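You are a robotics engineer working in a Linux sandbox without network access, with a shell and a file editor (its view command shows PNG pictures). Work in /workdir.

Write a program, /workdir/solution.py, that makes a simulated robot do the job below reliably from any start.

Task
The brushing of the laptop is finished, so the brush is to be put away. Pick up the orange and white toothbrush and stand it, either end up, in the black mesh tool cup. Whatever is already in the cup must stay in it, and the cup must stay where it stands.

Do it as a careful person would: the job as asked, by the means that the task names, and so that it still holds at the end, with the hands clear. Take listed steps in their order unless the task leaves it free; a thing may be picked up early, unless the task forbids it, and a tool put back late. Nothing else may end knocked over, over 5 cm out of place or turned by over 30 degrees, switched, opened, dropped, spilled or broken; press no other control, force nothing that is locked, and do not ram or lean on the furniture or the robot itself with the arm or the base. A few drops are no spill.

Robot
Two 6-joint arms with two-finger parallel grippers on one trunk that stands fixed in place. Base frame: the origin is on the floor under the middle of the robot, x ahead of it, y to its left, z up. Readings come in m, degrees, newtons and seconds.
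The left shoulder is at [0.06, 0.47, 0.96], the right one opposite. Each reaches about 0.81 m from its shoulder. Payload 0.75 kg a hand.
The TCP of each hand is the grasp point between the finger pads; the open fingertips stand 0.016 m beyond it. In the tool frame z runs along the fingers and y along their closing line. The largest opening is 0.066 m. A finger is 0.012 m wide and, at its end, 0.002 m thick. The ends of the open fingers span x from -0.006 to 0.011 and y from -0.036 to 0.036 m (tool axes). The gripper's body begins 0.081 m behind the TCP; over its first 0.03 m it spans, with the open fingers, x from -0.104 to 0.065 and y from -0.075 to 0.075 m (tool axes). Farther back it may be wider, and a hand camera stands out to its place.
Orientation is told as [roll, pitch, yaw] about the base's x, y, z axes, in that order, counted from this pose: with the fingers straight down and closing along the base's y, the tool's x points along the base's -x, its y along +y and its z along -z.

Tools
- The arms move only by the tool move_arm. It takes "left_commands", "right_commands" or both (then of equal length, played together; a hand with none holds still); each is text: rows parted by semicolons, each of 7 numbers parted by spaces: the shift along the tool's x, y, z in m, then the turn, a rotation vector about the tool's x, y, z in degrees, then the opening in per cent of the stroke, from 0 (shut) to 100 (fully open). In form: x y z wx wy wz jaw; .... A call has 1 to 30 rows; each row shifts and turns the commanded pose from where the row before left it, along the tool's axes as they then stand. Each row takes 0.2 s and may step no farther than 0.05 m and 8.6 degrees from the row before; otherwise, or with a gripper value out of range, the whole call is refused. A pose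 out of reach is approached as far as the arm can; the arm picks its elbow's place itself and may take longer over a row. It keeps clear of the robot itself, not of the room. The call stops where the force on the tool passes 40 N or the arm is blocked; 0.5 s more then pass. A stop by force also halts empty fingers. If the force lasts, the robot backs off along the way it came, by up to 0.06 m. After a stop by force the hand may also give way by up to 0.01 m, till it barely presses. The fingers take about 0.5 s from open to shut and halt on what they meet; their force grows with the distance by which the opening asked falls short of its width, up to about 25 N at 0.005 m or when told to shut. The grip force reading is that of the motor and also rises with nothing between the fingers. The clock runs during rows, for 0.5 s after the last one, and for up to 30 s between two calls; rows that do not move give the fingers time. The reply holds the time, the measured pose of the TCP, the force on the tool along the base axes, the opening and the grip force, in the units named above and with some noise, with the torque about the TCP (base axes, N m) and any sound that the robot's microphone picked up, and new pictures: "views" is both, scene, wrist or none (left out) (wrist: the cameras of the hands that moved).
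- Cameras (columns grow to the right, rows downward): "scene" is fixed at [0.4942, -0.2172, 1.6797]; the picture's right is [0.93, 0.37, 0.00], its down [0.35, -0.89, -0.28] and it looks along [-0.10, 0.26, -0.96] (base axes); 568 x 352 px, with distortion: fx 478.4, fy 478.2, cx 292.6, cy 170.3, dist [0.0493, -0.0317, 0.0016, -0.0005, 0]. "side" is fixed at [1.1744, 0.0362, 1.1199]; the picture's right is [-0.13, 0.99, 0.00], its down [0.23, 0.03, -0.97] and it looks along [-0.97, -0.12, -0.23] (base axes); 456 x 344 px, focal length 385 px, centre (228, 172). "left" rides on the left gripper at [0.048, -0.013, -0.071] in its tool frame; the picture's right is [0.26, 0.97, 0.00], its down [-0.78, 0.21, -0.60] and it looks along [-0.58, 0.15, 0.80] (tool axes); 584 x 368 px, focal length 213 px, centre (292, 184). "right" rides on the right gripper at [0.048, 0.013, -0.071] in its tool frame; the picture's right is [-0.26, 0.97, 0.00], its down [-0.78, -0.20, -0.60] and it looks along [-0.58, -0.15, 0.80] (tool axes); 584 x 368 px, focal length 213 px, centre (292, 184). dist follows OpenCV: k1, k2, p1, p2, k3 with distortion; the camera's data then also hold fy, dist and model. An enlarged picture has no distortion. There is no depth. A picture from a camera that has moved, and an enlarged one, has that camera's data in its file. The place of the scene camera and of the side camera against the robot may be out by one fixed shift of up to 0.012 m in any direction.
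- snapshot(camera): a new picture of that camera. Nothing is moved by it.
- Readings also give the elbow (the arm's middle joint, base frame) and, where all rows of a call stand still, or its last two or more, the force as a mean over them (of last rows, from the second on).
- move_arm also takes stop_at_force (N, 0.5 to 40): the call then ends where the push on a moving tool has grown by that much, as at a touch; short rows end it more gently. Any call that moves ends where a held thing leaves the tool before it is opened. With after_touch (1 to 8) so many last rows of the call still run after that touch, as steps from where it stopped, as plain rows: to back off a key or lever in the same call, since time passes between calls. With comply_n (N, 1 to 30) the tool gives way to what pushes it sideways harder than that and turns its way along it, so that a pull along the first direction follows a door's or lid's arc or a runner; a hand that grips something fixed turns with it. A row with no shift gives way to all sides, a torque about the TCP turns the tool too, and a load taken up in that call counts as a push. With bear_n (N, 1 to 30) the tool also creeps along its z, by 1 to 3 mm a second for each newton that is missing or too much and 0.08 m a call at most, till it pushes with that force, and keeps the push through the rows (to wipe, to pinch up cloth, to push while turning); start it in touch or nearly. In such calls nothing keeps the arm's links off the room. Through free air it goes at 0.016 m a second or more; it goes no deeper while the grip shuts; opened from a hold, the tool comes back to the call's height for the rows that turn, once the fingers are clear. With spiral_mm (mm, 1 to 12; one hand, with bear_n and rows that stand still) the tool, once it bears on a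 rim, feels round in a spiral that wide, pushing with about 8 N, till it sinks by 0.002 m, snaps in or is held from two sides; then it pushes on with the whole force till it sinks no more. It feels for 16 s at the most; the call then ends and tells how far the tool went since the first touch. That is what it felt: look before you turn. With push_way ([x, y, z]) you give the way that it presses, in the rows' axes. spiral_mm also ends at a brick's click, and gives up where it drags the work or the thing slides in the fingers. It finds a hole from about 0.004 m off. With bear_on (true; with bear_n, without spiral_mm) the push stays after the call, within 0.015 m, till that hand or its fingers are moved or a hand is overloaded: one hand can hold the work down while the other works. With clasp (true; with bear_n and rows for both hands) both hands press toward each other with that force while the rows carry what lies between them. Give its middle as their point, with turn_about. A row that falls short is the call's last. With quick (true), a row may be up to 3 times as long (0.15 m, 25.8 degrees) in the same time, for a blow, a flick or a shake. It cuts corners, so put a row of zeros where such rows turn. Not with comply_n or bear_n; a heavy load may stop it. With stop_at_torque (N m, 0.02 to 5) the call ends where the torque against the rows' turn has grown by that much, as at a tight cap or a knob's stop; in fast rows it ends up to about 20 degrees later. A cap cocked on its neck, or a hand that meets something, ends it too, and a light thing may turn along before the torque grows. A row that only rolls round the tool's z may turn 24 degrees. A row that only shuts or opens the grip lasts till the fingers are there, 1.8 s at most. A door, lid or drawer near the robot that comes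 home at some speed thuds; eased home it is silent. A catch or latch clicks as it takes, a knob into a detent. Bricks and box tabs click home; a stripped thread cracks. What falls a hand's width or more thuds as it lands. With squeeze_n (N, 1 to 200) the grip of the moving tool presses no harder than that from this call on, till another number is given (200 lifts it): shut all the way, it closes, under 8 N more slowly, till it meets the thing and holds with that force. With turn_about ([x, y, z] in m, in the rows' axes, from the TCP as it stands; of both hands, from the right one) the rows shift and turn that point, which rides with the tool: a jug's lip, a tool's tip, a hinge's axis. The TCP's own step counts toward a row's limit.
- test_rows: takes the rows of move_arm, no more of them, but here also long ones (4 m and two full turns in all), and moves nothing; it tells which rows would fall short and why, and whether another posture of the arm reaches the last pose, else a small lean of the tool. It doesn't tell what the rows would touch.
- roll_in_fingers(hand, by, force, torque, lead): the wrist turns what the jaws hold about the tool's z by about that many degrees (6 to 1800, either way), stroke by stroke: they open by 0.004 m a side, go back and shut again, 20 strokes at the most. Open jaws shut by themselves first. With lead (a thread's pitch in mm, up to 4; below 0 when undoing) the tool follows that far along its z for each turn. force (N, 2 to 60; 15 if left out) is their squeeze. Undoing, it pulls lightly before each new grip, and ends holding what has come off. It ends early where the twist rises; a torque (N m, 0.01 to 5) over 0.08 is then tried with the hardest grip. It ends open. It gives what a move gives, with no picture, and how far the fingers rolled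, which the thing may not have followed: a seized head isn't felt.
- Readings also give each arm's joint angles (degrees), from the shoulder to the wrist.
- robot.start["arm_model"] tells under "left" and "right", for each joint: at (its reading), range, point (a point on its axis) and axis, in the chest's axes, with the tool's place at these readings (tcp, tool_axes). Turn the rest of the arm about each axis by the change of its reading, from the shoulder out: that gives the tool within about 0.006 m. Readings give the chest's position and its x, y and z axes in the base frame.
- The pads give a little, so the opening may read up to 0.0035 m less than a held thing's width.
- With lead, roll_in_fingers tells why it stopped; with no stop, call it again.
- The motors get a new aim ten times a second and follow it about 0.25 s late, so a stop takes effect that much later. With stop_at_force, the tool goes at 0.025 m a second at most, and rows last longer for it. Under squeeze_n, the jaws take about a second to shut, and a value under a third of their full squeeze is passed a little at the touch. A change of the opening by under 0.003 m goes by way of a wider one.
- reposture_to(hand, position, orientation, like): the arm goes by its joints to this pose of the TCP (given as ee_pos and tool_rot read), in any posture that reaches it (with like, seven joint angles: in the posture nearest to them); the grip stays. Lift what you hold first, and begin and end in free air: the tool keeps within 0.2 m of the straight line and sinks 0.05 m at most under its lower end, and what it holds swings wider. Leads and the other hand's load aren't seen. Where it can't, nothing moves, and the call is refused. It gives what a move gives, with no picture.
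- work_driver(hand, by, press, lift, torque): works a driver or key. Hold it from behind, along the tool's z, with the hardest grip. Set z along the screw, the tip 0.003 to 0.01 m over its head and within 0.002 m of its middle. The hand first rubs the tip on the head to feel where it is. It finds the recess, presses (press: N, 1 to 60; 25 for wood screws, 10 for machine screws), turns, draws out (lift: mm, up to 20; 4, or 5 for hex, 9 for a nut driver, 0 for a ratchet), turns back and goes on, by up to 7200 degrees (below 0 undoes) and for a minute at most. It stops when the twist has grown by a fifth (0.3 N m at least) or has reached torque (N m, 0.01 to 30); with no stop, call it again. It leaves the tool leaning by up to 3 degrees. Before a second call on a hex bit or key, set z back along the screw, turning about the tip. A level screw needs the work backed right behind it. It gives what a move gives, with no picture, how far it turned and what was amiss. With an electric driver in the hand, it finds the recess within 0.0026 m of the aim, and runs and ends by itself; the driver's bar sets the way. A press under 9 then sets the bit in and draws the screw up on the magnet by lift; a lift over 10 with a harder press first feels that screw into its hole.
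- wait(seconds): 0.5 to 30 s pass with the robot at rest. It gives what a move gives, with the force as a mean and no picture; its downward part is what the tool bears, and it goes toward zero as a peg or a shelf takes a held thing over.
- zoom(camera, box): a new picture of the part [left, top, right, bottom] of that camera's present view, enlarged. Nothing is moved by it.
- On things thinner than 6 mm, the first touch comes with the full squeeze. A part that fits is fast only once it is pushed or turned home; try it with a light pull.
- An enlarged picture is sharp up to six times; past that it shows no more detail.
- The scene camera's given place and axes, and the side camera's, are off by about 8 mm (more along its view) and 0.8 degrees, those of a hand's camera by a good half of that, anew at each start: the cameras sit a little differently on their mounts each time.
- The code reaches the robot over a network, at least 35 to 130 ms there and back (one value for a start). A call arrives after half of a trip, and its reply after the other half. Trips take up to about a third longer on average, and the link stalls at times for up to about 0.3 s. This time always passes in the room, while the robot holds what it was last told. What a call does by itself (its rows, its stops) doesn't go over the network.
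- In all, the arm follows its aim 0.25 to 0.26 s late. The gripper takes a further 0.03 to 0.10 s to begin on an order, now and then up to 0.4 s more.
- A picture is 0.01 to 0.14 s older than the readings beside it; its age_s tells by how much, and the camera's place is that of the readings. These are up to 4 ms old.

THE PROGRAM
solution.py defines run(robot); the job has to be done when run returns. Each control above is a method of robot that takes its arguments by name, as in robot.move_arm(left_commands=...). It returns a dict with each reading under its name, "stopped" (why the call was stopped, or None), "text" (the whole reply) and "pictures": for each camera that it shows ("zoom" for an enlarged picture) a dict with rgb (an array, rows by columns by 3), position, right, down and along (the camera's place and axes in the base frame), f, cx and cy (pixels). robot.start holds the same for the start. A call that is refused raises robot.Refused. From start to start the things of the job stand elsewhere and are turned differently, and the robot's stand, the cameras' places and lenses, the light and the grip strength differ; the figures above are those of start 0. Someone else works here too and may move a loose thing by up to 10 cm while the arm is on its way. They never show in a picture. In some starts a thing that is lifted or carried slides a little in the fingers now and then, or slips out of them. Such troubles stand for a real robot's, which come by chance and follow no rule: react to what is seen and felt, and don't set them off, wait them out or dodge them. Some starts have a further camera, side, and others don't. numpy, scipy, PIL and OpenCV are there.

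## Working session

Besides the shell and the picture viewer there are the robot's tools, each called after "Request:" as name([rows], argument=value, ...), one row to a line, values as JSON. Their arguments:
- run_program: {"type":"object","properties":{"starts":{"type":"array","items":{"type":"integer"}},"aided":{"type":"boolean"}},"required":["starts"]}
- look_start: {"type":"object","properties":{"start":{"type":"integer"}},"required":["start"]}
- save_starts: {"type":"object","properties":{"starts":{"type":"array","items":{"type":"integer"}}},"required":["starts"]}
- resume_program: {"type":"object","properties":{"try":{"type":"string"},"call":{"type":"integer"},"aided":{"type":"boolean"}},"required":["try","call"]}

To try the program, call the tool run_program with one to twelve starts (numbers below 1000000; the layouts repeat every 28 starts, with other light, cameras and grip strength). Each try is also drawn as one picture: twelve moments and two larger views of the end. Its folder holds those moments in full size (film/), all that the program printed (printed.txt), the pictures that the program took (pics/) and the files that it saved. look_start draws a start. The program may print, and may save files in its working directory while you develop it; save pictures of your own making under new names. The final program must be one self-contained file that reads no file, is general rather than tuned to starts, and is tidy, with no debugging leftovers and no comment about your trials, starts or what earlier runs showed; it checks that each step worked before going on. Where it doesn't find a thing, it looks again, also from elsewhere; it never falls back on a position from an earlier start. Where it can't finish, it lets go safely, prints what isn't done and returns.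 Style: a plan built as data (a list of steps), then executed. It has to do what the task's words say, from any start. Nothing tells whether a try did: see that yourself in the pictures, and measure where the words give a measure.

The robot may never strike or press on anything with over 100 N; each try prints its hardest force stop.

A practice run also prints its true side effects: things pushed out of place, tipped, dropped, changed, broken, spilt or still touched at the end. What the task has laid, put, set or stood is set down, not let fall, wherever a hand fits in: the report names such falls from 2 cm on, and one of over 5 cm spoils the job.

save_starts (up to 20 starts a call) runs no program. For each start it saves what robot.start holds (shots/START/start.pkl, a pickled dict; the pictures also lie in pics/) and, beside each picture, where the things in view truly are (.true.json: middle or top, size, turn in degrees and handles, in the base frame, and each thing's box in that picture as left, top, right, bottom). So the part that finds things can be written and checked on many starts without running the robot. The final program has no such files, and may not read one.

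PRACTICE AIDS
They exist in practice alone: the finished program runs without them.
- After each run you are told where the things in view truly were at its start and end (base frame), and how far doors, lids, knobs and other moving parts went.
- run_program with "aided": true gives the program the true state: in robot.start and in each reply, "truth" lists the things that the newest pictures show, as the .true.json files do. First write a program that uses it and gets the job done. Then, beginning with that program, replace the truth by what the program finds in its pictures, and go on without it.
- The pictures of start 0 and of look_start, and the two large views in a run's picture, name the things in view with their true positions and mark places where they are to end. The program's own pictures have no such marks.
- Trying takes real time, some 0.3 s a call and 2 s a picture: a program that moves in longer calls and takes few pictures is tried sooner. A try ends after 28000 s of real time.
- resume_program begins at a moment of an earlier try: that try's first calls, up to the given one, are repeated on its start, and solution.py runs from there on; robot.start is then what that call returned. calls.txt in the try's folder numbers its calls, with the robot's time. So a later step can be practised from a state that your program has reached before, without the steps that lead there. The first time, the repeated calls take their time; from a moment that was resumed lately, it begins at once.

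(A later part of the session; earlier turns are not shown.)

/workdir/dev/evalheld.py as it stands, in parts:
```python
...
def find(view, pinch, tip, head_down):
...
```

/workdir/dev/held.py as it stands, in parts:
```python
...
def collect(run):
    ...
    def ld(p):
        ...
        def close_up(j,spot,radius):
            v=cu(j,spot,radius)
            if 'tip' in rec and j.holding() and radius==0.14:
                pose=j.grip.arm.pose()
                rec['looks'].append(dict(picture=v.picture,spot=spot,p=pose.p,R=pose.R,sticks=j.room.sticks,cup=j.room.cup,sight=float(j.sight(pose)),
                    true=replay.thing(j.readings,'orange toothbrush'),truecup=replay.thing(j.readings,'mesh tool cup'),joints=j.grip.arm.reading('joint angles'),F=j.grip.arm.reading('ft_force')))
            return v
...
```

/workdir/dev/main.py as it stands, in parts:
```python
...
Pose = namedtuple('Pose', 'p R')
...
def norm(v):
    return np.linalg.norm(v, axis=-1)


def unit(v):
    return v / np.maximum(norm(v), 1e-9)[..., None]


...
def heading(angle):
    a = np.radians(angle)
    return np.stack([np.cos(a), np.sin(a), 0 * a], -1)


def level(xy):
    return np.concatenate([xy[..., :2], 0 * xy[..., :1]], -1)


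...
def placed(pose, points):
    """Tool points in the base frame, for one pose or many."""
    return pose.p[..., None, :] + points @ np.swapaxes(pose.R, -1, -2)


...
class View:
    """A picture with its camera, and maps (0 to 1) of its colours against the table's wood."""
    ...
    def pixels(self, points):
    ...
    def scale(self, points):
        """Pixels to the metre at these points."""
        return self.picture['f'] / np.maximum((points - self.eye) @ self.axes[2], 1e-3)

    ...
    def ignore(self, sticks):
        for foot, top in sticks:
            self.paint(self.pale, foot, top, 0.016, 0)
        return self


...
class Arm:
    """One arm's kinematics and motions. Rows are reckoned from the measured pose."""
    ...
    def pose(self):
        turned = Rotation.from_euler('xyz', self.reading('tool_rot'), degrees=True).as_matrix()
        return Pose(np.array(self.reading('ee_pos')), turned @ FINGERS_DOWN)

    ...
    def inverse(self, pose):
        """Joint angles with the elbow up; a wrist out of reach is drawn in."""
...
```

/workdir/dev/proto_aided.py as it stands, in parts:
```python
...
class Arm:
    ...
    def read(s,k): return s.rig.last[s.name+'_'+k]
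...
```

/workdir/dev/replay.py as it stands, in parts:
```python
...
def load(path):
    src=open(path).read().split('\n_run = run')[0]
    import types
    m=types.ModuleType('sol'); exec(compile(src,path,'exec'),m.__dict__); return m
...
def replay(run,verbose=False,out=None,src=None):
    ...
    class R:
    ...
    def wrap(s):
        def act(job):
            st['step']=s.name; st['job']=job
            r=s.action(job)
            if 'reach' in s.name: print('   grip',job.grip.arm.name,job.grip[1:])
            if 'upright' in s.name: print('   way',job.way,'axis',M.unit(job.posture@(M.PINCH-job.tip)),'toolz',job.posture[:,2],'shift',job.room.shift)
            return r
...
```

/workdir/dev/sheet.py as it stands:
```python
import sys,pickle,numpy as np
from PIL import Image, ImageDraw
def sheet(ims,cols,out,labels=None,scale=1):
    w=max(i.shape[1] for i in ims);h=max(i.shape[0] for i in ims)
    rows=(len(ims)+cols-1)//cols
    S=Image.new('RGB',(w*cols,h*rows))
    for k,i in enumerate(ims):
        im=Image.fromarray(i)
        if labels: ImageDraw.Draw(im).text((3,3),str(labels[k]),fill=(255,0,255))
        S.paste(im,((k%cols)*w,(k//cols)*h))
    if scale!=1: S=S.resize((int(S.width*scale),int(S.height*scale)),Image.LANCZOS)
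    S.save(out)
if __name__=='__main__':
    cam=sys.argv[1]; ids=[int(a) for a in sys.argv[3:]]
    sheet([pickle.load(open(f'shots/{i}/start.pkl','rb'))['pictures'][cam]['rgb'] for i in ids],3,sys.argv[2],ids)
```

```bash
cd /workdir && sed -i "s/if 'upright' in s.name: print/if 'upright' in s.name or 'lean' in s.name: print/" dev/replay.py && (python3 dev/replay.py runs/010_start36 -v -p /tmp/a.png | sed -n '/lift it/,$p' | cut -c1-150 > /tmp/a.txt & python3 dev/replay.py runs/010_start15 -v -p /tmp/b.png | sed -n '/lift it/,$p' | cut -c1-150 >/tmp/b.txt; wait); cat /tmp/a.txt; echo; cat /tmp/b.txt
```

```text
 29 lift it   l n=17 [519.  59. 957.] F [-3  4 -8] w 0.0108 B ([0.582, 0.054, 0.953], 10.0, 87, 0.944) C ([0.58, -0.08], 0)  
 30 lift it   l n= 3 [520.  58. 988.] F [-3  4 -8] w 0.0107 B ([0.583, 0.053, 0.984], 10.0, 91, 0.972) C ([0.58, -0.08], 0)  
 32 turn the  l n=21 [ 499.  -40. 1075.] F [ 18 -21   5] w 0.0107 B ([0.53, -0.069, 1.022], -17.0, 65, 0.934) C ([0.58, -0.08], 0)  
   [33] held match 0.79 dpinch [-7.  0.  0.] dtip [15. -5. 12.] tip [ 0.577 -0.065  0.955]
 34 turn the  l n= 2 [ 501.  -37. 1090.] F [-20  18  -9] w 0.0107 B ([0.527, -0.063, 1.031], -20.0, 72, 0.939) C ([0.58, -0.08], 0)  
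   [35] held match 0.76 dpinch [3. 1. 0.] dtip [ 6. -4.  2.] tip [ 0.569 -0.063  0.961]
   way [-0.94   0.342  0.   ] axis [-0.444  0.102  0.89 ] toolz [ 0.392 -0.698 -0.599] shift [-0.004  0.001  0.   ]
 36 aim its t l n= 1 [ 500.  -36. 1079.] F [ 15 -15   7] w 0.0107 B ([0.525, -0.061, 1.02], -19.0, 73, 0.927) C ([0.58, -0.08], 0)  
 37 aim its t l n= 5 [ 498.  -38. 1049.] F [ 7 -7  4] w 0.0107 B ([0.521, -0.062, 0.989], -18.0, 73, 0.896) C ([0.58, -0.08], 0)  
   [38] held match 0.75 dpinch [-2.  1.  0.] dtip [-4.  0. -1.] tip [ 0.56  -0.06   0.917]
 39 lean it t l n= 4 [ 521.  -40. 1055.] F [-24  21  -9] w 0.0107 B ([0.538, -0.064, 0.991], -31.0, 83, 0.895) C ([0.58, -0.08], 0)  
   [40] held match 0.59 dpinch [6. 0. 0.] dtip [26. -4.  8.] tip [ 0.587 -0.065  0.922]
 41 lean it t l n= 4 [ 503.  -37. 1026.] F [ 24 -20   5] w 0.0107 B ([0.518, -0.059, 0.961], -29.0, 83, 0.865) C ([0.576, -0.079], 5)  
   [42] held match 0.60 dpinch [-2.  1.  0.] dtip [-4. -1. -1.] tip [ 0.562 -0.059  0.89 ]
   way [-0.94   0.342  0.   ] axis [-0.4    0.133  0.907] toolz [ 0.349 -0.682 -0.643] shift [-0.001  0.003  0.   ]
 43 guide the l n= 4 [ 500.  -37. 1004.] F [ 16 -12   5] w 0.0107 B ([0.515, -0.061, 0.94], -33.0, 83, 0.845) C ([0.57, -0.077], 11)  
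   [44] held match 0.71 dpinch [-8.  1.  0.] dtip [-26.   5.  -8.] tip [ 0.537 -0.058  0.864]
Could not guide the tip into the cup: the tip has not gone into the cup.
 45 lift it   l n=10 [ 496.  -35. 1127.] F [-23  24 -14] w 0.0107 B ([0.516, -0.06, 1.064], -34.0, 83, 0.969) C ([0.559, -0.076], 0)  
 46 see where l n= 6 [ 500.   90. 1113.] F [ 19 -12   7] w 0.0107 B ([0.516, 0.069, 1.046], -33.0, 84, 0.951) C ([0.559, -0.076], 0)  
 49 turn the  l n=30 [ 508.   37. 1081.] F [-12  16  -8] w 0.0107 B ([0.536, -0.029, 1.065], -62.0, 125, 1.04) C ([0.559, -0.076], 0)  
 50 turn the  l n=17 [ 493.  -21. 1086.] F [-8 12 -1] w 0.0107 B ([0.513, -0.058, 1.036], -48.0, 102, 0.946) C ([0.559, -0.076], 0)  
   [51] held match 0.76 dpinch [ -6. -10.   0.] dtip [ -7. -23.   3.] tip [ 0.536 -0.074  0.956]
   way [-0.906  0.423  0.   ] axis [-0.306  0.295  0.905] toolz [ 0.746 -0.445 -0.496] shift [-0.014 -0.005  0.   ]
 52 aim its t l n= 2 [ 501.  -11. 1067.] F [ 13 -21   2] w 0.0107 B ([0.52, -0.047, 1.016], -48.0, 101, 0.925) C ([0.559, -0.076], 0)  
 53 aim its t l n= 4 [ 502.   -5. 1044.] F [ 12 -19   2] w 0.0107 B ([0.519, -0.042, 0.991], -50.0, 101, 0.901) C ([0.559, -0.076], 0)  
   [54] held match 0.80 dpinch [-3.  0.  0.] dtip [ 0. -7.  3.] tip [ 0.543 -0.062  0.915]
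 55 lean it t l n= 4 [ 510.  -24. 1069.] F [-17  26  -9] w 0.0107 B ([0.531, -0.045, 1.016], -27.0, 93, 0.922) C ([0.559, -0.076], 0)  
   [56] held match 0.77 dpinch [6. 5. 0.] dtip [10.  8.  1.] tip [ 0.554 -0.045  0.931]
 57 lean it t l n= 4 [ 500.  -39. 1052.] F [-16  27 -10] w 0.0107 B ([0.521, -0.058, 0.998], -24.0, 92, 0.904) C ([0.559, -0.076], 0)  
   [58] held match 0.72 dpinch [ 0. -2.  0.] dtip [3. 0. 0.] tip [ 0.545 -0.056  0.913]
   way [-0.906  0.423  0.   ] axis [-0.319  0.096  0.943] toolz [ 0.723 -0.281 -0.632] shift [-0.01 -0.    0.  ]
 59 guide the l n= 7 [498. -41. 992.] F [ 11 -16   6] w 0.0107 B ([0.517, -0.061, 0.937], -24.0, 91, 0.843) C ([0.559, -0.076], 0)  
   [60] held match 0.73 dpinch [-3.  0.  0.] dtip [-7. -1. -2.] tip [ 0.536 -0.056  0.852]
 61 set it on l n= 7 [513. -46. 956.] F [ 0 -3  6] w 0.0107 B ([0.53, -0.069, 0.901], -29.0, 93, 0.807) C ([0.559, -0.076], 0)  
 62 set it on l n= 1 [515. -42. 951.] F [  6 -10   4] w 0.0107 B ([0.533, -0.065, 0.895], -28.0, 92, 0.801) C ([0.559, -0.076], 0)  
 63 set it on l n= 1 [515. -42. 950.] F [ 5 -8  4] w 0.0107 B ([0.533, -0.066, 0.895], -29.0, 92, 0.801) C ([0.559, -0.076], 0)  
 64 set it on l n= 1 [516. -42. 948.] F [ 5 -9  4] w 0.0107 B ([0.533, -0.065, 0.893], -29.0, 93, 0.799) C ([0.559, -0.076], 0)  
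 65 set it on l n= 1 [515. -41. 944.] F [  5 -10   5] w 0.0107 B ([0.533, -0.064, 0.889], -29.0, 92, 0.795) C ([0.559, -0.076], 0)  
 66 set it on l n= 1 [515. -41. 944.] F [ 4 -6  6] w 0.0107 B ([0.533, -0.065, 0.888], -29.0, 93, 0.795) C ([0.559, -0.076], 0)  
 67 set it on l n= 1 [515. -41. 942.] F [ 3 -5  6] w 0.0107 B ([0.533, -0.065, 0.887], -29.0, 93, 0.793) C ([0.559, -0.076], 0)  
 68 set it on l n= 1 [515. -41. 939.] F [ 4 -6  5] w 0.0107 B ([0.532, -0.065, 0.884], -30.0, 93, 0.79) C ([0.559, -0.076], 0)  
 69 set it on l n= 1 [516. -41. 936.] F [ 4 -6  5] w 0.0107 B ([0.533, -0.065, 0.881], -30.0, 93, 0.787) C ([0.559, -0.076], 0)  
 70 set it on l n= 1 [515. -41. 932.] F [ 4 -7  6] w 0.0107 B ([0.532, -0.065, 0.877], -30.0, 93, 0.783) C ([0.559, -0.076], 0)  
 71 set it on l n= 1 [515. -41. 930.] F [ 4 -6  6] w 0.0107 B ([0.532, -0.065, 0.875], -30.0, 93, 0.781) C ([0.559, -0.076], 0)  
 72 set it on l n= 1 [514. -41. 927.] F [ 4 -5  5] w 0.0107 B ([0.53, -0.066, 0.872], -30.0, 93, 0.778) C ([0.559, -0.076], 0)  
 73 set it on l n= 1 [514. -42. 924.] F [ 4 -6  5] w 0.0107 B ([0.53, -0.066, 0.869], -30.0, 93, 0.775) C ([0.559, -0.076], 0)  
 74 set it on l n= 1 [514. -42. 922.] F [ 3 -5  6] w 0.0107 B ([0.53, -0.067, 0.866], -30.0, 93, 0.772) C ([0.559, -0.076], 0)  
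 75 set it on l n= 1 [514. -42. 921.] F [ 5 -7  7] w 0.0107 B ([0.531, -0.067, 0.866], -29.0, 93, 0.772) C ([0.559, -0.076], 0)  
 76 set it on l n= 1 [514. -43. 921.] F [ 3 -5  7] w 0.0107 B ([0.531, -0.068, 0.866], -30.0, 93, 0.772) C ([0.559, -0.076], 0)  
 77 set it on l n= 1 [515. -43. 921.] F [ 3 -5  9] w 0.0107 B ([0.531, -0.068, 0.865], -30.0, 93, 0.772) C ([0.56, -0.077], 0)  
 78 set it on l n= 1 [514. -43. 921.] F [-8 12  2] w 0.0107 B ([0.531, -0.068, 0.865], -29.0, 92, 0.772) C ([0.56, -0.077], 0)  
 79 let go an l n= 4 [513. -43. 920.] F [1 1 4] w 0.0337 B ([0.538, -0.069, 0.855], -24.0, 100, 0.77) C ([0.56, -0.077], 0)  
 80 let go an l n= 5 [511. -40. 923.] F [-4  6 -7] w 0.0337 B ([0.538, -0.069, 0.855], -24.0, 100, 0.77) C ([0.56, -0.077], 0)  
 81 let go an l n=11 [ 449.  -17. 1015.] F [ 13 -20   2] w 0.0337 B ([0.538, -0.069, 0.855], -24.0, 100, 0.77) C ([0.56, -0.077], 0)  
 82 let go an l n=30 [ 288.  325. 1085.] F [11 -8  6] w 0.0337 B ([0.538, -0.069, 0.855], -24.0, 100, 0.77) C ([0.56, -0.077], 0)  
 83 let go an l n= 1 [ 277.  332. 1087.] F [10 -7  7] w 0.0337 B ([0.538, -0.069, 0.855], -24.0, 100, 0.77) C ([0.56, -0.077], 0)  
   [84] standing 0.63
The toothbrush stands in the cup.

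 33 lift it   l n=17 [527.  -2. 956.] F [ 0  2 -8] w 0.0101 B ([0.588, -0.001, 0.946], 15.0, 77, 0.936) C ([0.53, -0.13], 0)  
 34 lift it   l n= 3 [527.  -2. 990.] F [-1  3 -9] w 0.0101 B ([0.587, 0.0, 0.981], 15.0, 77, 0.97) C ([0.53, -0.13], 0)  
 36 turn the  l n=30 [ 476.  -82. 1108.] F [  7 -13   0] w 0.0101 B ([0.492, -0.118, 1.056], -76.0, 117, 0.968) C ([0.53, -0.13], 0)  
 37 turn the  l n=10 [ 461. -102. 1080.] F [ 16 -30   4] w 0.0101 B ([0.489, -0.122, 1.028], -15.0, 78, 0.935) C ([0.53, -0.13], 0)  
   [38] held match 0.64 dpinch [-17.   0.   0.] dtip [ 34. -10.  31.] tip [ 0.556 -0.125  0.97 ]
 39 turn the  l n= 6 [ 475.  -68. 1072.] F [  6 -12  -4] w 0.0101 B ([0.481, -0.101, 1.014], -97.0, 111, 0.921) C ([0.53, -0.13], 0)  
   [40] held match 0.80 dpinch [9. 0. 0.] dtip [-38. -14.  -3.] tip [ 0.478 -0.127  0.931]
 41 turn the  l n= 6 [ 485.  -77. 1096.] F [ 14 -19   8] w 0.0101 B ([0.504, -0.102, 1.039], -47.0, 91, 0.945) C ([0.53, -0.13], 0)  
   [42] held match 0.75 dpinch [0. 0. 0.] dtip [ 6. -2.  2.] tip [ 0.528 -0.115  0.954]
   way [-0.94   0.342  0.   ] axis [-0.251  0.206  0.946] toolz [ 0.631 -0.54  -0.557] shift [-0.004  0.002  0.   ]
 43 aim its t l n= 1 [ 477.  -80. 1085.] F [ 19 -28   8] w 0.0101 B ([0.495, -0.104, 1.027], -46.0, 91, 0.933) C ([0.53, -0.13], 0)  
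 44 aim its t l n= 4 [ 475.  -81. 1059.] F [ 16 -25   5] w 0.0101 B ([0.493, -0.105, 1.002], -45.0, 90, 0.908) C ([0.53, -0.13], 0)  
   [45] held match 0.75 dpinch [ 0. -2.  0.] dtip [ 0. -2. -1.] tip [ 0.517 -0.118  0.916]
 46 lean it t l n= 2 [ 471.  -91. 1077.] F [-16  26  -9] w 0.01 B ([0.492, -0.11, 1.019], -21.0, 84, 0.924) C ([0.53, -0.13], 0)  
   [47] held match 0.77 dpinch [0. 0. 0.] dtip [-1. 11. -2.] tip [ 0.518 -0.103  0.932]
 48 lean it t l n= 4 [ 475. -106. 1058.] F [-17  29  -9] w 0.0101 B ([0.495, -0.122, 0.999], -14.0, 83, 0.903) C ([0.53, -0.13], 0)  
   [49] held match 0.77 dpinch [2. 1. 0.] dtip [ 8. -6.  2.] tip [ 0.528 -0.119  0.914]
 50 lean it t l n= 2 [ 468. -104. 1029.] F [ 20 -31   5] w 0.0101 B ([0.487, -0.119, 0.969], -6.0, 83, 0.873) C ([0.53, -0.13], 0)  
   [51] held match 0.75 dpinch [0. 0. 0.] dtip [5. 0. 1.] tip [ 0.523 -0.113  0.885]
   way [-0.94   0.342  0.   ] axis [-0.347  0.067  0.936] toolz [ 0.617 -0.506 -0.603] shift [-0.001  0.002  0.   ]
 52 guide the l n= 4 [ 462. -100. 1007.] F [ 16 -28   2] w 0.0101 B ([0.481, -0.118, 0.948], -16.0, 83, 0.853) C ([0.53, -0.13], 0)  
   [53] held match 0.68 dpinch [-5.  0.  0.] dtip [ 2. -2.  2.] tip [ 0.523 -0.117  0.868]
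 54 set it on l n= 9 [ 467. -105.  971.] F [ 2 -4  6] w 0.0101 B ([0.486, -0.126, 0.913], -24.0, 84, 0.818) C ([0.53, -0.13], 0)  
 55 set it on l n= 1 [466. -96. 948.] F [ 11 -20   0] w 0.0101 B ([0.485, -0.116, 0.889], -20.0, 83, 0.794) C ([0.525, -0.129], 3)  
 56 set it on l n= 1 [ 469. -100.  961.] F [-12  20  -3] w 0.0101 B ([0.488, -0.12, 0.903], -22.0, 84, 0.808) C ([0.526, -0.13], 0)  
 57 set it on l n= 1 [ 469. -101.  962.] F [-12  21   0] w 0.0101 B ([0.489, -0.121, 0.904], -22.0, 84, 0.809) C ([0.526, -0.13], 0)  
 58 set it on l n= 1 [ 470. -101.  960.] F [-9 15  2] w 0.0101 B ([0.489, -0.121, 0.902], -22.0, 84, 0.807) C ([0.526, -0.13], 0)  
 59 set it on l n= 1 [ 470. -102.  961.] F [-2  2  4] w 0.0101 B ([0.49, -0.123, 0.903], -24.0, 84, 0.808) C ([0.526, -0.13], 0)  
 60 set it on l n= 1 [ 471. -103.  960.] F [ 0 -2  4] w 0.0101 B ([0.491, -0.123, 0.901], -24.0, 84, 0.806) C ([0.526, -0.13], 0)  
 61 set it on l n= 1 [ 470. -100.  951.] F [ 4 -8  4] w 0.0101 B ([0.489, -0.121, 0.892], -23.0, 84, 0.797) C ([0.526, -0.13], 0)  
 62 set it on l n= 1 [ 470. -101.  951.] F [ 4 -6  5] w 0.0101 B ([0.49, -0.122, 0.892], -24.0, 84, 0.797) C ([0.526, -0.13], 0)  
 63 set it on l n= 1 [ 470. -100.  948.] F [ 3 -4  6] w 0.0101 B ([0.489, -0.121, 0.89], -24.0, 84, 0.796) C ([0.526, -0.13], 0)  
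 64 set it on l n= 1 [470. -99. 945.] F [ 3 -6  5] w 0.0101 B ([0.489, -0.12, 0.887], -24.0, 84, 0.792) C ([0.526, -0.13], 0)  
 65 set it on l n= 1 [469. -98. 940.] F [ 6 -8  4] w 0.0101 B ([0.488, -0.119, 0.881], -23.0, 84, 0.787) C ([0.523, -0.13], 0)  
 66 set it on l n= 1 [469. -98. 940.] F [ 0 -1  4] w 0.0101 B ([0.489, -0.119, 0.881], -24.0, 84, 0.787) C ([0.523, -0.13], 0)  
 67 set it on l n= 1 [469. -98. 939.] F [ 2 -4  6] w 0.0101 B ([0.488, -0.12, 0.88], -24.0, 84, 0.786) C ([0.523, -0.13], 0)  
 68 set it on l n= 1 [469. -99. 936.] F [ 3 -4  6] w 0.0101 B ([0.489, -0.12, 0.878], -24.0, 84, 0.784) C ([0.523, -0.13], 0)  
 69 set it on l n= 1 [469. -98. 936.] F [ 3 -6  7] w 0.0101 B ([0.489, -0.12, 0.878], -24.0, 84, 0.783) C ([0.523, -0.13], 0)  
 70 set it on l n= 1 [469. -98. 931.] F [ 2 -5  5] w 0.0101 B ([0.488, -0.12, 0.872], -24.0, 84, 0.778) C ([0.521, -0.128], 0)  
 71 set it on l n= 1 [469. -98. 929.] F [ 3 -4  6] w 0.0101 B ([0.488, -0.119, 0.87], -25.0, 84, 0.776) C ([0.521, -0.128], 0)  
 72 set it on l n= 1 [468. -98. 925.] F [ 2 -2  6] w 0.0101 B ([0.487, -0.119, 0.867], -24.0, 84, 0.772) C ([0.519, -0.128], 1)  
 73 set it on l n= 1 [468. -98. 925.] F [1 0 7] w 0.0101 B ([0.488, -0.12, 0.866], -25.0, 84, 0.771) C ([0.519, -0.128], 1)  
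 74 set it on l n= 1 [468. -98. 924.] F [ 2 -4  8] w 0.0101 B ([0.488, -0.12, 0.866], -25.0, 84, 0.771) C ([0.519, -0.129], 1)  
 75 set it on l n= 1 [468. -99. 923.] F [ 4 -5  8] w 0.0101 B ([0.488, -0.121, 0.865], -25.0, 83, 0.771) C ([0.519, -0.129], 1)  
 76 set it on l n= 1 [468. -98. 923.] F [-1  2  3] w 0.0101 B ([0.488, -0.121, 0.865], -25.0, 83, 0.771) C ([0.519, -0.129], 1)  
 77 let go an l n= 4 [468. -98. 923.] F [ 2 -1  0] w 0.0329 B ([0.499, -0.124, 0.854], -28.0, 84, 0.769) C ([0.52, -0.129], 0)  
 78 let go an l n= 5 [465. -95. 923.] F [ 0  3 -8] w 0.0329 B ([0.499, -0.124, 0.854], -28.0, 84, 0.769) C ([0.52, -0.129], 0)  
 79 let go an l n=11 [ 411.  -54. 1011.] F [ 10 -18  -2] w 0.0329 B ([0.499, -0.124, 0.854], -28.0, 84, 0.769) C ([0.52, -0.129], 0)  
 80 let go an l n=30 [ 317.  305. 1078.] F [11 -9  5] w 0.0329 B ([0.499, -0.124, 0.854], -28.0, 84, 0.769) C ([0.52, -0.129], 0)  
 81 let go an l n= 4 [ 279.  335. 1088.] F [11 -7  6] w 0.0329 B ([0.499, -0.124, 0.854], -28.0, 84, 0.769) C ([0.52, -0.129], 0)  
   [82] standing 0.75
The toothbrush stands in the cup.
```

```bash
cd /workdir && python3 -c "
from PIL import Image
a=Image.open('/tmp/a.png');b=Image.open('/tmp/b.png')
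print(a.size,b.size)
w=a.size[0]; im=Image.new('RGB',(w,736+1104)); im.paste(a.crop((0,0,w,736)),(0,0)); im.paste(b,(0,736)); im.resize((w*4//5,1840*4//5)).save('/tmp/c.png')"
```

```text
(1785, 1472) (1785, 1104)
```

View /tmp/c.png

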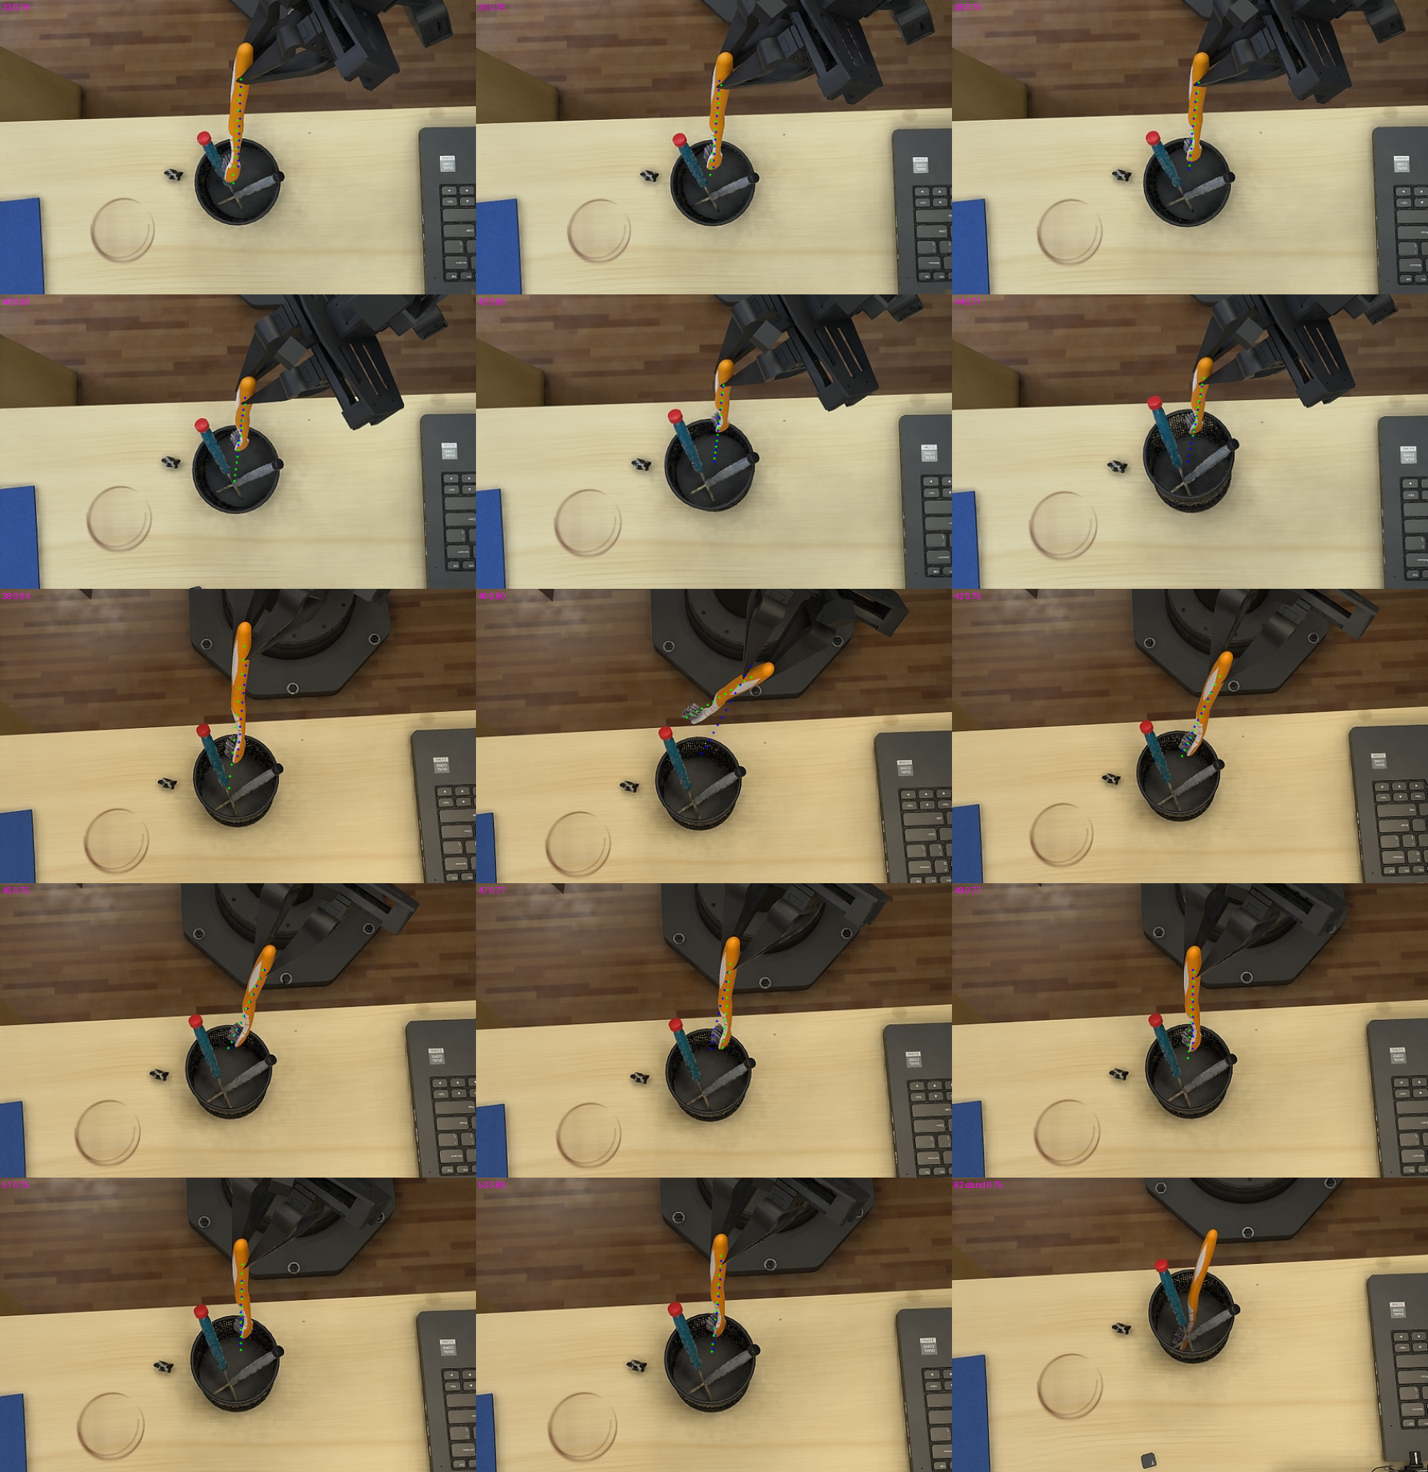

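```bash
cd /workdir && cat > dev/lag.py <<'E'
import sys; sys.path.insert(0,'/workdir/dev')
import replay,pickle,numpy as np,types
from scipy.spatial.transform import Rotation as Ro
N=replay.load('dev/main.py')
def lags(run):
    s,L=pickle.load(open(run+'/log.pkl','rb'))
    job=types.SimpleNamespace(robot=types.SimpleNamespace(start=s),readings=s)
    arms={a:N.Arm(job,a) for a in ('left','right')}
    cmd={a:arms[a].pose() for a in arms}; out={a:[] for a in arms}
    for i,(n,k,r) in enumerate(L):
        if n!='move_arm' or not isinstance(r,dict): continue
        a='left' if 'left_commands' in k else 'right'; A=arms[a]
        q0=A.inverse(A.pose()); p,R=cmd[a]; qs=[A.inverse(cmd[a])]
        for row in k[a+'_commands'].split(';'):
            v=np.array(row.split(),float); p=p+R@v[:3]; R=R@Ro.from_rotvec(v[3:6],degrees=True).as_matrix(); qs.append(A.inverse(N.Pose(p,R)))
        cmd[a]=N.Pose(p,R); job.readings=r
        q=A.inverse(A.pose())
        out[a].append(dict(i=i+1,q=q,q0=q0,qr=np.array(r[a+'_joint angles']),qc=np.array(qs),dp=p-A.pose().p,F=np.array(r[a+'_ft_force']),T=np.array(r[a+'_torque']),reach=N.norm(p-A.hand*R[:,2]-A.shoulder),pose=A.pose(),cmd=cmd[a]))
    return arms,out
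if __name__=='__main__':
    arms,out=lags(sys.argv[1]); a=max(out,key=lambda a:len(out[a])); J=[0,1,3,4,5,6]
    np.set_printoptions(precision=1,suppress=True,floatmode='fixed',sign=' ',linewidth=200)
    for e in out[a][int(sys.argv[2]):int(sys.argv[3])]:
        f=lambda v:' '.join('%5.1f'%x for x in v)
        print('%3d'%e['i'],'moved',f((e['q']-e['q0'])[J]),'| lag',f((e['qc'][-1]-e['q'])[J]),'| dp',(e['dp']*1000).round().astype(int),'ikerr %.1f'%abs(e['q']-e['qr']).max(),'r %.3f'%e['reach'])
E
python3 dev/lag.py runs/010_start15 0 60
```

```text
  1 moved -28.3 -38.2  42.6   0.4  -4.7 -28.1 | lag  -0.2  -0.7   0.1  -0.4   0.2  -0.3 | dp [-1  3  3] ikerr 0.1 r 0.413
  6 moved  32.9  55.1 -23.6 -59.2 -42.8  90.8 | lag   0.1   0.4  -0.3  -0.4  -0.2  -0.0 | dp [ 0 -2 -2] ikerr 0.1 r 0.495
  9 moved  -3.9  10.0  -9.9  -0.1  -2.4  -2.2 | lag  -0.1   0.6  -0.2  -0.3  -0.2   0.4 | dp [ 1  0 -4] ikerr 0.1 r 0.523
 11 moved  -2.7   6.0  -7.4   1.4  -0.9  -3.1 | lag  -0.2   0.5  -0.1  -0.5  -0.3   0.5 | dp [ 2  0 -4] ikerr 0.1 r 0.541
 13 moved  -3.2   6.5 -12.2   4.4   0.6  -8.2 | lag  -0.2   0.1   0.6  -0.5  -0.4   0.3 | dp [ 1  2 -3] ikerr 0.1 r 0.566
 14 moved  -0.0   0.2  -0.2   0.0   0.1   0.0 | lag  -0.2  -0.0   1.1  -0.9  -0.8   0.8 | dp [ 0  3 -5] ikerr 0.1 r 0.565
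 15 moved  -0.0   0.4   0.0  -0.1   0.0   0.3 | lag  -0.2  -0.1   1.1  -1.0  -1.0   0.9 | dp [ 1  2 -3] ikerr 0.1 r 0.565
 16 moved  -0.0   0.4  -0.2  -0.2  -0.2   0.3 | lag  -0.1  -0.2   1.4  -1.1  -1.0   1.0 | dp [ 0  3 -4] ikerr 0.2 r 0.565
 17 moved   0.0  -0.0   0.2  -0.5  -0.4   0.8 | lag  -0.1  -0.1   1.5  -0.9  -0.9   0.8 | dp [-1  4 -7] ikerr 0.1 r 0.565
 18 moved  -0.0   0.3  -0.0  -0.2  -0.2   0.3 | lag  -0.1  -0.0   1.5  -0.9  -0.9   0.7 | dp [-1  4 -8] ikerr 0.1 r 0.565
 19 moved   0.0   0.1   0.5  -0.5  -0.4   0.7 | lag  -0.1  -0.0   1.5  -0.9  -0.7   0.7 | dp [-2  4 -8] ikerr 0.1 r 0.564
 20 moved  -0.0   0.1   0.4  -0.4  -0.2   0.5 | lag  -0.1   0.1   1.4  -0.9  -0.8   0.7 | dp [-2  3 -8] ikerr 0.2 r 0.563
 21 moved   0.0   0.3   0.2  -0.3  -0.2   0.4 | lag  -0.1   0.1   1.3  -0.8  -0.7   0.7 | dp [-2  3 -7] ikerr 0.1 r 0.563
 22 moved  -0.0   0.1   0.1  -0.3  -0.2   0.3 | lag  -0.0   0.3   1.1  -0.8  -0.6   0.7 | dp [-2  3 -9] ikerr 0.1 r 0.563
 23 moved   0.0   0.2  -0.2  -0.3   0.1   0.2 | lag  -0.1   0.5   1.1  -0.7  -0.8   0.7 | dp [ -2   3 -11] ikerr 0.2 r 0.564
 24 moved   0.0  -0.0   0.1  -0.3  -0.1   0.1 | lag  -0.1   0.9   0.9  -0.6  -0.8   1.0 | dp [ -2   3 -14] ikerr 0.1 r 0.564
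 25 moved   0.0   0.0  -0.1   0.1   0.1  -0.7 | lag  -0.1  -0.2   1.3  -0.1  -0.5   0.8 | dp [-2  3 -5] ikerr 0.1 r 0.563
 26 moved  -0.1   0.0   0.3   0.5  -0.3   0.2 | lag  -0.0  -0.2   0.9  -0.5  -0.2   0.6 | dp [-1  2 -2] ikerr 0.1 r 0.563
 27 moved   0.0   0.0  -0.1   0.0   0.0  -0.1 | lag  -0.0   0.2   0.8  -0.7  -0.3   0.9 | dp [-1  2 -5] ikerr 0.2 r 0.564
 28 moved   0.0  -0.0   0.2  -0.4  -0.1   0.6 | lag  -0.0   0.5   0.5  -0.5  -0.3   0.6 | dp [-1  2 -8] ikerr 0.1 r 0.564
 29 moved   0.0  -0.0   0.0  -0.1  -0.2   0.3 | lag  -0.0   0.9   0.3  -0.6  -0.3   0.6 | dp [ -1   3 -11] ikerr 0.1 r 0.564
 30 moved  -0.0   0.0  -0.0   0.1  -0.0  -0.9 | lag  -0.0  -0.2   0.6  -0.1   0.1   0.6 | dp [-1  3 -2] ikerr 0.1 r 0.564
 31 moved   0.0  -0.2   0.4  -0.3   0.0   0.6 | lag   0.1  -0.5   1.0   0.0   0.2   0.3 | dp [-3  2  0] ikerr 0.2 r 0.562
 32 moved  -0.0  -0.0   0.3  -0.0  -0.0   0.3 | lag   0.2  -0.5   0.7   0.1   0.2   0.0 | dp [-2  1  1] ikerr 0.1 r 0.562
 33 moved  -0.0 -11.6 -11.4  14.8  17.2 -23.8 | lag   0.2  -2.2  -0.7  -0.1   0.5  -0.5 | dp [-1 -1 30] ikerr 0.3 r 0.584
 34 moved  -0.0  -0.3  -5.9   2.0   4.6  -4.6 | lag   0.2  -1.7  -1.3  -0.2   0.7  -0.4 | dp [-2  0 27] ikerr 0.1 r 0.592
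 36 moved   4.8  -5.9  -5.9   7.5 -11.2 -195.0 | lag   0.4  -2.5   0.5  -0.5  -0.5   0.1 | dp [-6  3 27] ikerr 0.2 r 0.596
 37 moved   1.3  -4.3  15.7  -5.8 -14.8 -37.5 | lag   0.2  -2.8   1.2  -0.3  -0.6   0.2 | dp [-6  4 26] ikerr 0.2 r 0.575
 39 moved  -6.1  -2.3  -0.5  23.4   6.2  13.8 | lag   0.1  -2.3   0.1  -0.3  -0.2   0.7 | dp [-3  4 27] ikerr 0.2 r 0.578
 41 moved   0.4   1.3  -3.7  -4.3  -2.8 -21.2 | lag   0.4  -1.1   0.3  -0.5  -0.3   0.3 | dp [-5 -1 13] ikerr 0.2 r 0.583
 43 moved   0.8  -0.6   2.9  -1.5  -1.1   1.7 | lag   0.5  -2.3   0.5  -0.5  -0.3   0.4 | dp [-7  2 25] ikerr 0.2 r 0.578
 44 moved   0.2  -0.6   6.0  -2.1  -5.2   2.3 | lag   0.2  -2.0   0.8  -0.3  -0.5   0.2 | dp [-5  2 19] ikerr 0.3 r 0.567
 46 moved   1.1   3.6 -10.7   1.9   8.7 -10.2 | lag   0.3   0.5  -0.9   0.1   0.7  -0.4 | dp [-2 -2 -1] ikerr 0.2 r 0.587
 48 moved   0.5   7.4 -11.2   1.1   5.8  -2.0 | lag   0.3   0.1  -0.0  -0.1   0.1  -0.1 | dp [-2 -3 -1] ikerr 1.2 r 0.600
 50 moved   0.5  -1.6   7.5  -1.5  -3.4   2.2 | lag   0.3  -2.4   0.7  -0.1  -0.4   0.2 | dp [-5  1 25] ikerr 0.2 r 0.589
 52 moved   0.3  -4.3  13.3  -5.2 -10.5   7.4 | lag   0.5  -2.3   1.1  -0.4  -0.5   0.3 | dp [-6  0 21] ikerr 0.2 r 0.569
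 54 moved  -0.4   1.5   5.3  -5.2  -8.6   6.2 | lag   0.2   0.4   0.2  -0.3   0.2   0.1 | dp [-2  0 -7] ikerr 0.1 r 0.560
 55 moved  -0.4   0.0   3.3  -0.8  -1.2   0.8 | lag   0.1  -1.3  -0.0  -0.2   0.1  -0.0 | dp [-1 -1 15] ikerr 0.2 r 0.554
 56 moved  -0.1  -0.0  -2.1   1.3   1.1  -1.6 | lag   0.1   0.3  -0.7  -0.3   0.1   0.1 | dp [ 0 -2  2] ikerr 0.2 r 0.560
 57 moved   0.0   0.2  -0.6   0.2   0.2  -0.2 | lag   0.1   0.2   0.2  -0.9  -0.5   0.8 | dp [-1 -1 -2] ikerr 0.3 r 0.559
 58 moved  -0.0   0.1   0.2  -0.4  -0.4   0.4 | lag   0.2   0.2   0.3  -0.9  -0.5   0.8 | dp [-1 -1 -3] ikerr 0.1 r 0.558
 59 moved  -0.1   0.1  -0.2  -0.1  -0.4   0.2 | lag   0.2   0.0   1.1  -1.4  -0.7   1.3 | dp [-2  0 -6] ikerr 0.4 r 0.557
 60 moved   0.1   0.2   0.0  -0.6  -0.3   0.7 | lag   0.2   0.0   1.3  -1.2  -0.8   1.1 | dp [-2  1 -8] ikerr 0.2 r 0.556
 61 moved  -0.0   0.0   1.5  -1.2  -0.9   1.3 | lag   0.2  -0.4   1.2  -1.0  -0.6   0.9 | dp [-3  1 -2] ikerr 0.2 r 0.554
 62 moved  -0.0   0.0   0.2  -0.4  -0.4   0.6 | lag   0.2  -0.4   1.6  -1.2  -0.7   1.1 | dp [-4  1 -5] ikerr 0.1 r 0.552
 63 moved   0.0   0.0   0.4  -0.4  -0.3   0.5 | lag   0.2  -0.3   1.5  -1.3  -0.7   1.1 | dp [-3  1 -6] ikerr 0.2 r 0.552
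 64 moved  -0.0   0.0   0.5  -0.5  -0.4   0.5 | lag   0.3  -0.4   1.7  -1.6  -0.8   1.5 | dp [-4  1 -5] ikerr 0.3 r 0.550
 65 moved   0.0  -0.0   1.0  -1.2  -0.7   1.3 | lag   0.3  -0.3   1.2  -1.1  -0.6   1.0 | dp [-4  0 -3] ikerr 0.2 r 0.549
 66 moved   0.0  -0.0   0.1  -0.4  -0.3   0.5 | lag   0.3  -0.1   1.2  -1.3  -0.6   1.2 | dp [-4  0 -6] ikerr 0.1 r 0.549
 67 moved  -0.0   0.0   0.3  -0.5  -0.5   0.5 | lag   0.3   0.1   1.1  -1.3  -0.5   1.3 | dp [-4  0 -8] ikerr 0.1 r 0.548
 68 moved   0.1   0.2   0.1  -0.8  -0.2   0.9 | lag   0.3   0.1   1.2  -1.0  -0.6   1.0 | dp [-4  0 -9] ikerr 0.2 r 0.548
 69 moved  -0.1  -0.0   0.3  -0.5  -0.4   0.3 | lag   0.4   0.2   1.3  -1.3  -0.5   1.6 | dp [ -5   0 -11] ikerr 0.2 r 0.547
 70 moved   0.0   0.4   0.2  -0.6  -0.3   0.9 | lag   0.4   0.1   1.3  -1.3  -0.6   1.3 | dp [-5  0 -9] ikerr 0.2 r 0.546
 71 moved   0.0  -0.0   0.5  -0.9  -0.4   1.0 | lag   0.4   0.2   1.2  -1.2  -0.6   1.2 | dp [ -6   0 -10] ikerr 0.1 r 0.545
 72 moved   0.1   0.3   0.1  -0.7  -0.1   0.8 | lag   0.4   0.1   1.4  -1.3  -0.8   1.3 | dp [ -6   0 -10] ikerr 0.2 r 0.545
 73 moved  -0.0   0.0   0.3  -0.6  -0.4   0.5 | lag   0.4   0.3   1.4  -1.5  -0.7   1.5 | dp [ -6   0 -12] ikerr 0.1 r 0.544
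 74 moved   0.0   0.0   0.2  -0.9  -0.4   0.7 | lag   0.4   0.5   1.4  -1.2  -0.5   1.6 | dp [ -6   1 -14] ikerr 0.1 r 0.544
 75 moved  -0.0   0.0   0.3  -0.9  -0.5   0.8 | lag   0.4   0.7   1.3  -1.0  -0.3   1.4 | dp [ -6   1 -17] ikerr 0.1 r 0.543
 76 moved  -0.1  -0.1  -0.0   1.3   0.1  -1.5 | lag   0.5   0.1   0.7  -0.3   0.5   0.9 | dp [-6  0 -7] ikerr 0.3 r 0.544
 77 moved   0.0   0.0  -0.0  -0.1   0.1   0.2 | lag   0.5   0.1   0.8  -0.2   0.4   0.7 | dp [-6  0 -7] ikerr 0.1 r 0.544
```

```bash
cd /workdir && cat > dev/lagstats.py <<'E'
import sys; sys.path.insert(0,'/workdir/dev')
import lag,numpy as np
J=[0,1,3,4,5,6]
for run in sys.argv[1:]:
    arms,out=lag.lags(run); a=max(out,key=lambda a:len(out[a])); txt=[]
    for j in J:
        # change of lag between consecutive free moves that end in opposite directions
        prev=None; w=[]
        for e in out[a]:
            if e['reach']>0.597 or e['dp'][2]<-0.012: continue
            d=e['qc'][-1][j]-e['qc'][-2][j]; m=e['q'][j]-e['q0'][j]; l=e['qc'][-1][j]-e['q'][j]
            if abs(m)<0.6 or np.sign(m)!=np.sign(d) or abs(d)<0.1: continue
            if prev and prev[0]!=np.sign(d): w.append((l-prev[1])*np.sign(d))
            prev=(np.sign(d),l)
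        txt.append('%4.1f(%d,%3.1f)'%(np.median(w),len(w),np.std(w)) if w else '     -     ')
    print('%-12s'%run[5:],a[0],*txt)
E
python3 dev/lagstats.py runs/008_start{2,4,8,9,10} runs/009_* runs/010_*
python3 - <<'E'
s=open('/workdir/dev/held.py').read()
s=s.replace("rec['looks'].append(dict(","rec['looks'].append(dict(prior=M.placed(pose,np.array([M.PINCH,j.tip]))+j.room.shift,rows=[t['centre'] for t in j.readings.get('truth',[]) if t['name']=='row of bristles'],")
open('/workdir/dev/held.py','w').write(s.replace('Pool(8)','Pool(2)'))
E
rm runs/*/held.pkl; python3 dev/held.py runs/008_start{2,4,8,9,10} runs/009_* runs/010_* | tr '\n' ' '
```

```text
008_start2   l  0.2(4,0.2)  2.2(4,0.6)  0.5(6,0.4)  0.2(6,0.6)  0.1(5,0.3) -0.0(6,0.5)
008_start4   l  0.2(6,0.1)  2.5(4,0.7)  0.8(4,0.3)  0.3(5,0.2)  0.1(3,0.3)  0.5(5,0.2)
008_start8   l -0.1(8,0.5)  2.0(6,0.7)  0.9(8,0.5)  0.3(7,0.4)  0.2(7,0.6)  0.5(5,0.4)
008_start9   r  0.4(6,0.1)  2.5(4,0.5)  0.8(4,0.5)  0.9(1,0.0)  0.8(5,0.4)  0.5(7,0.2)
008_start10  l  0.3(6,0.2)  2.3(6,0.7)  1.0(6,0.4)  0.3(7,0.3)  0.9(6,0.2)  0.4(5,0.2)
009_start32  l  0.3(6,0.2)  2.1(4,0.6)  0.8(6,1.0)  0.2(3,0.7)  0.0(3,0.4)  0.2(7,0.6)
009_start33  r  0.1(4,0.1)  2.6(4,0.7)  0.5(6,0.2)  0.3(7,0.4)  0.1(5,0.1)  0.2(9,0.3)
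009_start36  l  0.3(14,4.2)  1.9(12,4.5)  1.0(18,7.3) -0.7(12,3.2)  1.2(11,1.1) -0.3(17,4.5)
009_start43  r  0.4(6,0.2)  2.5(4,0.4)  1.2(9,0.2)  0.3(5,0.3)  0.6(4,0.2)  0.6(7,0.3)
009_start55  l  0.1(4,0.1)  2.2(4,0.8)  0.9(6,0.7)  0.3(7,0.3)  0.7(7,0.3)  0.3(9,0.3)
009_start62  r  0.3(4,0.2)  2.3(4,0.6)  0.9(6,0.2)  0.6(7,0.5)  0.6(6,0.2)  0.6(9,0.6)
009_start67  l  0.1(4,0.3)  2.1(4,0.5)  0.7(6,1.0)  0.2(9,0.4)  0.2(5,0.6)  0.1(9,0.4)
009_start73  r  0.4(6,0.3)  2.1(4,0.7)  0.7(4,0.4)  0.6(3,0.3)  0.8(5,0.3)  0.3(7,0.2)
010_start14  r  0.2(6,0.3)  2.4(6,0.5)  1.0(6,0.3)  0.5(7,0.4)  0.3(4,0.2)  0.4(9,0.7)
010_start15  l  0.3(6,0.3)  2.7(6,0.6)  1.4(8,0.6)  0.2(9,0.4)  0.7(9,0.5)  0.3(15,0.4)
010_start16  r  0.2(7,0.1)  2.1(4,0.3)  1.0(7,0.4)  0.5(6,0.4)  0.6(7,0.4)  0.6(8,0.4)
010_start17  r  0.7(5,0.3)  2.3(4,0.1)  0.8(4,0.2)  0.5(6,0.3)  0.3(3,0.3)  0.6(8,0.3)
010_start18  r  0.3(8,0.1)  2.2(4,0.4)  1.0(5,0.2)  0.8(3,0.1)  0.3(3,0.2)  0.5(9,0.3)
010_start36  l  0.2(10,0.1)  2.0(8,0.4)  1.2(16,0.4)  0.1(9,0.3)  0.6(11,0.4)  0.3(15,0.3)
runs/008_start2 4 runs/008_start4 3 runs/008_start8 3 runs/008_start9 3 runs/008_start10 3 runs/009_start32 3 runs/009_start33 3 runs/009_start36 16 runs/009_start43 4 runs/009_start55 4 runs/009_start62 3 runs/009_start67 3 runs/009_start73 3 runs/010_start14 6 runs/010_start15 8 runs/010_start16 5 runs/010_start17 5 runs/010_start18 5 runs/010_start36 11 
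```

```bash
cd /workdir && cat > dev/tipfit.py <<'E'
import sys; sys.path.insert(0,'/workdir/dev')
import replay,held,numpy as np,cv2,glob,pickle
from sheet import sheet
N=replay.load('dev/main.py')
def data():
    D=[]
    for f in sorted(glob.glob('runs/*/held.pkl')):
        rec=pickle.load(open(f,'rb'))
        for k,l in enumerate(rec['looks']):
            if l['sight']<-0.005 or not l['true']: continue
            l=dict(l,hd=rec['hd'],name=f.split('/')[1].replace('start','')+f'.{k}')
            t=l['true']; c=np.array(t['centre']); l['tip']=None
            if len(l['rows'])>=4 and l['truecup']:
                h=N.heading(t['yaw']); d=np.mean(l['rows'],0)-c
                ax=N.unit(h*max(d@h,0)+d[2]*N.UP)
                l['tip']=c+(1 if l['hd'] else -1)*0.095*ax+N.level(l['cup']-np.array(l['truecup']['centre']))
            D.append(l)
    return D
def evaluate(find,D,out=None,worst=30):
    res=[]
    for l in D:
        v=N.View(l['picture'],l['spot']).ignore(l['sticks'])
        sp,st,m=find(v,*l['prior'],l['hd'])[:3]
        e=None
        if l['tip'] is not None:
            du=(v.pixels(st)-v.pixels(l['tip']))/v.scale(st); al=N.unit(v.pixels(l['tip'])-v.pixels(sp))
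            e=1000*np.array([du@al,du@al[::-1].__mul__([1,-1])])
        im=l['picture']['rgb'].copy()
        for u in v.pixels(np.linspace(sp,st,8)): cv2.circle(im,(int(u[0]),int(u[1])),1,(0,255,0),-1)
        if e is not None: cv2.circle(im,tuple(v.pixels(l['tip']).astype(int).tolist()),3,(255,0,255),1)
        c=v.pixels(st).astype(int); im=np.pad(im,((90,90),(90,90),(0,0)))[c[1]:c[1]+180,c[0]:c[0]+180]
        res.append((l['name'],m,e,im))
    E=np.array([r[2] for r in res if r[2] is not None])
    print('n',len(res),len(E),'along mean %.1f sd %.1f range %.0f %.0f | across sd %.1f | >10: %d | match min %.2f'%(E[:,0].mean(),E[:,0].std(),E[:,0].min(),E[:,0].max(),E[:,1].std(),(N.norm(E)>10).sum(),min(r[1] for r in res)))
    if out:
        res.sort(key=lambda r:-(N.norm(r[2]) if r[2] is not None else 0))
        sheet([r[3] for r in res[:worst]],8,out,[f"{r[0]} {r[1]:.2f}" for r in res[:worst]])
    return res
if __name__=='__main__':
    evaluate(N.find_held_brush,data(),'/tmp/a.png',int(sys.argv[1]))
E
time python3 dev/tipfit.py 32
```

```text
n 93 80 along mean 5.2 sd 6.3 range -7 28 | across sd 3.6 | >10: 16 | match min 0.50
real	2m12.123s
user	2m3.813s
sys	0m11.475s
```

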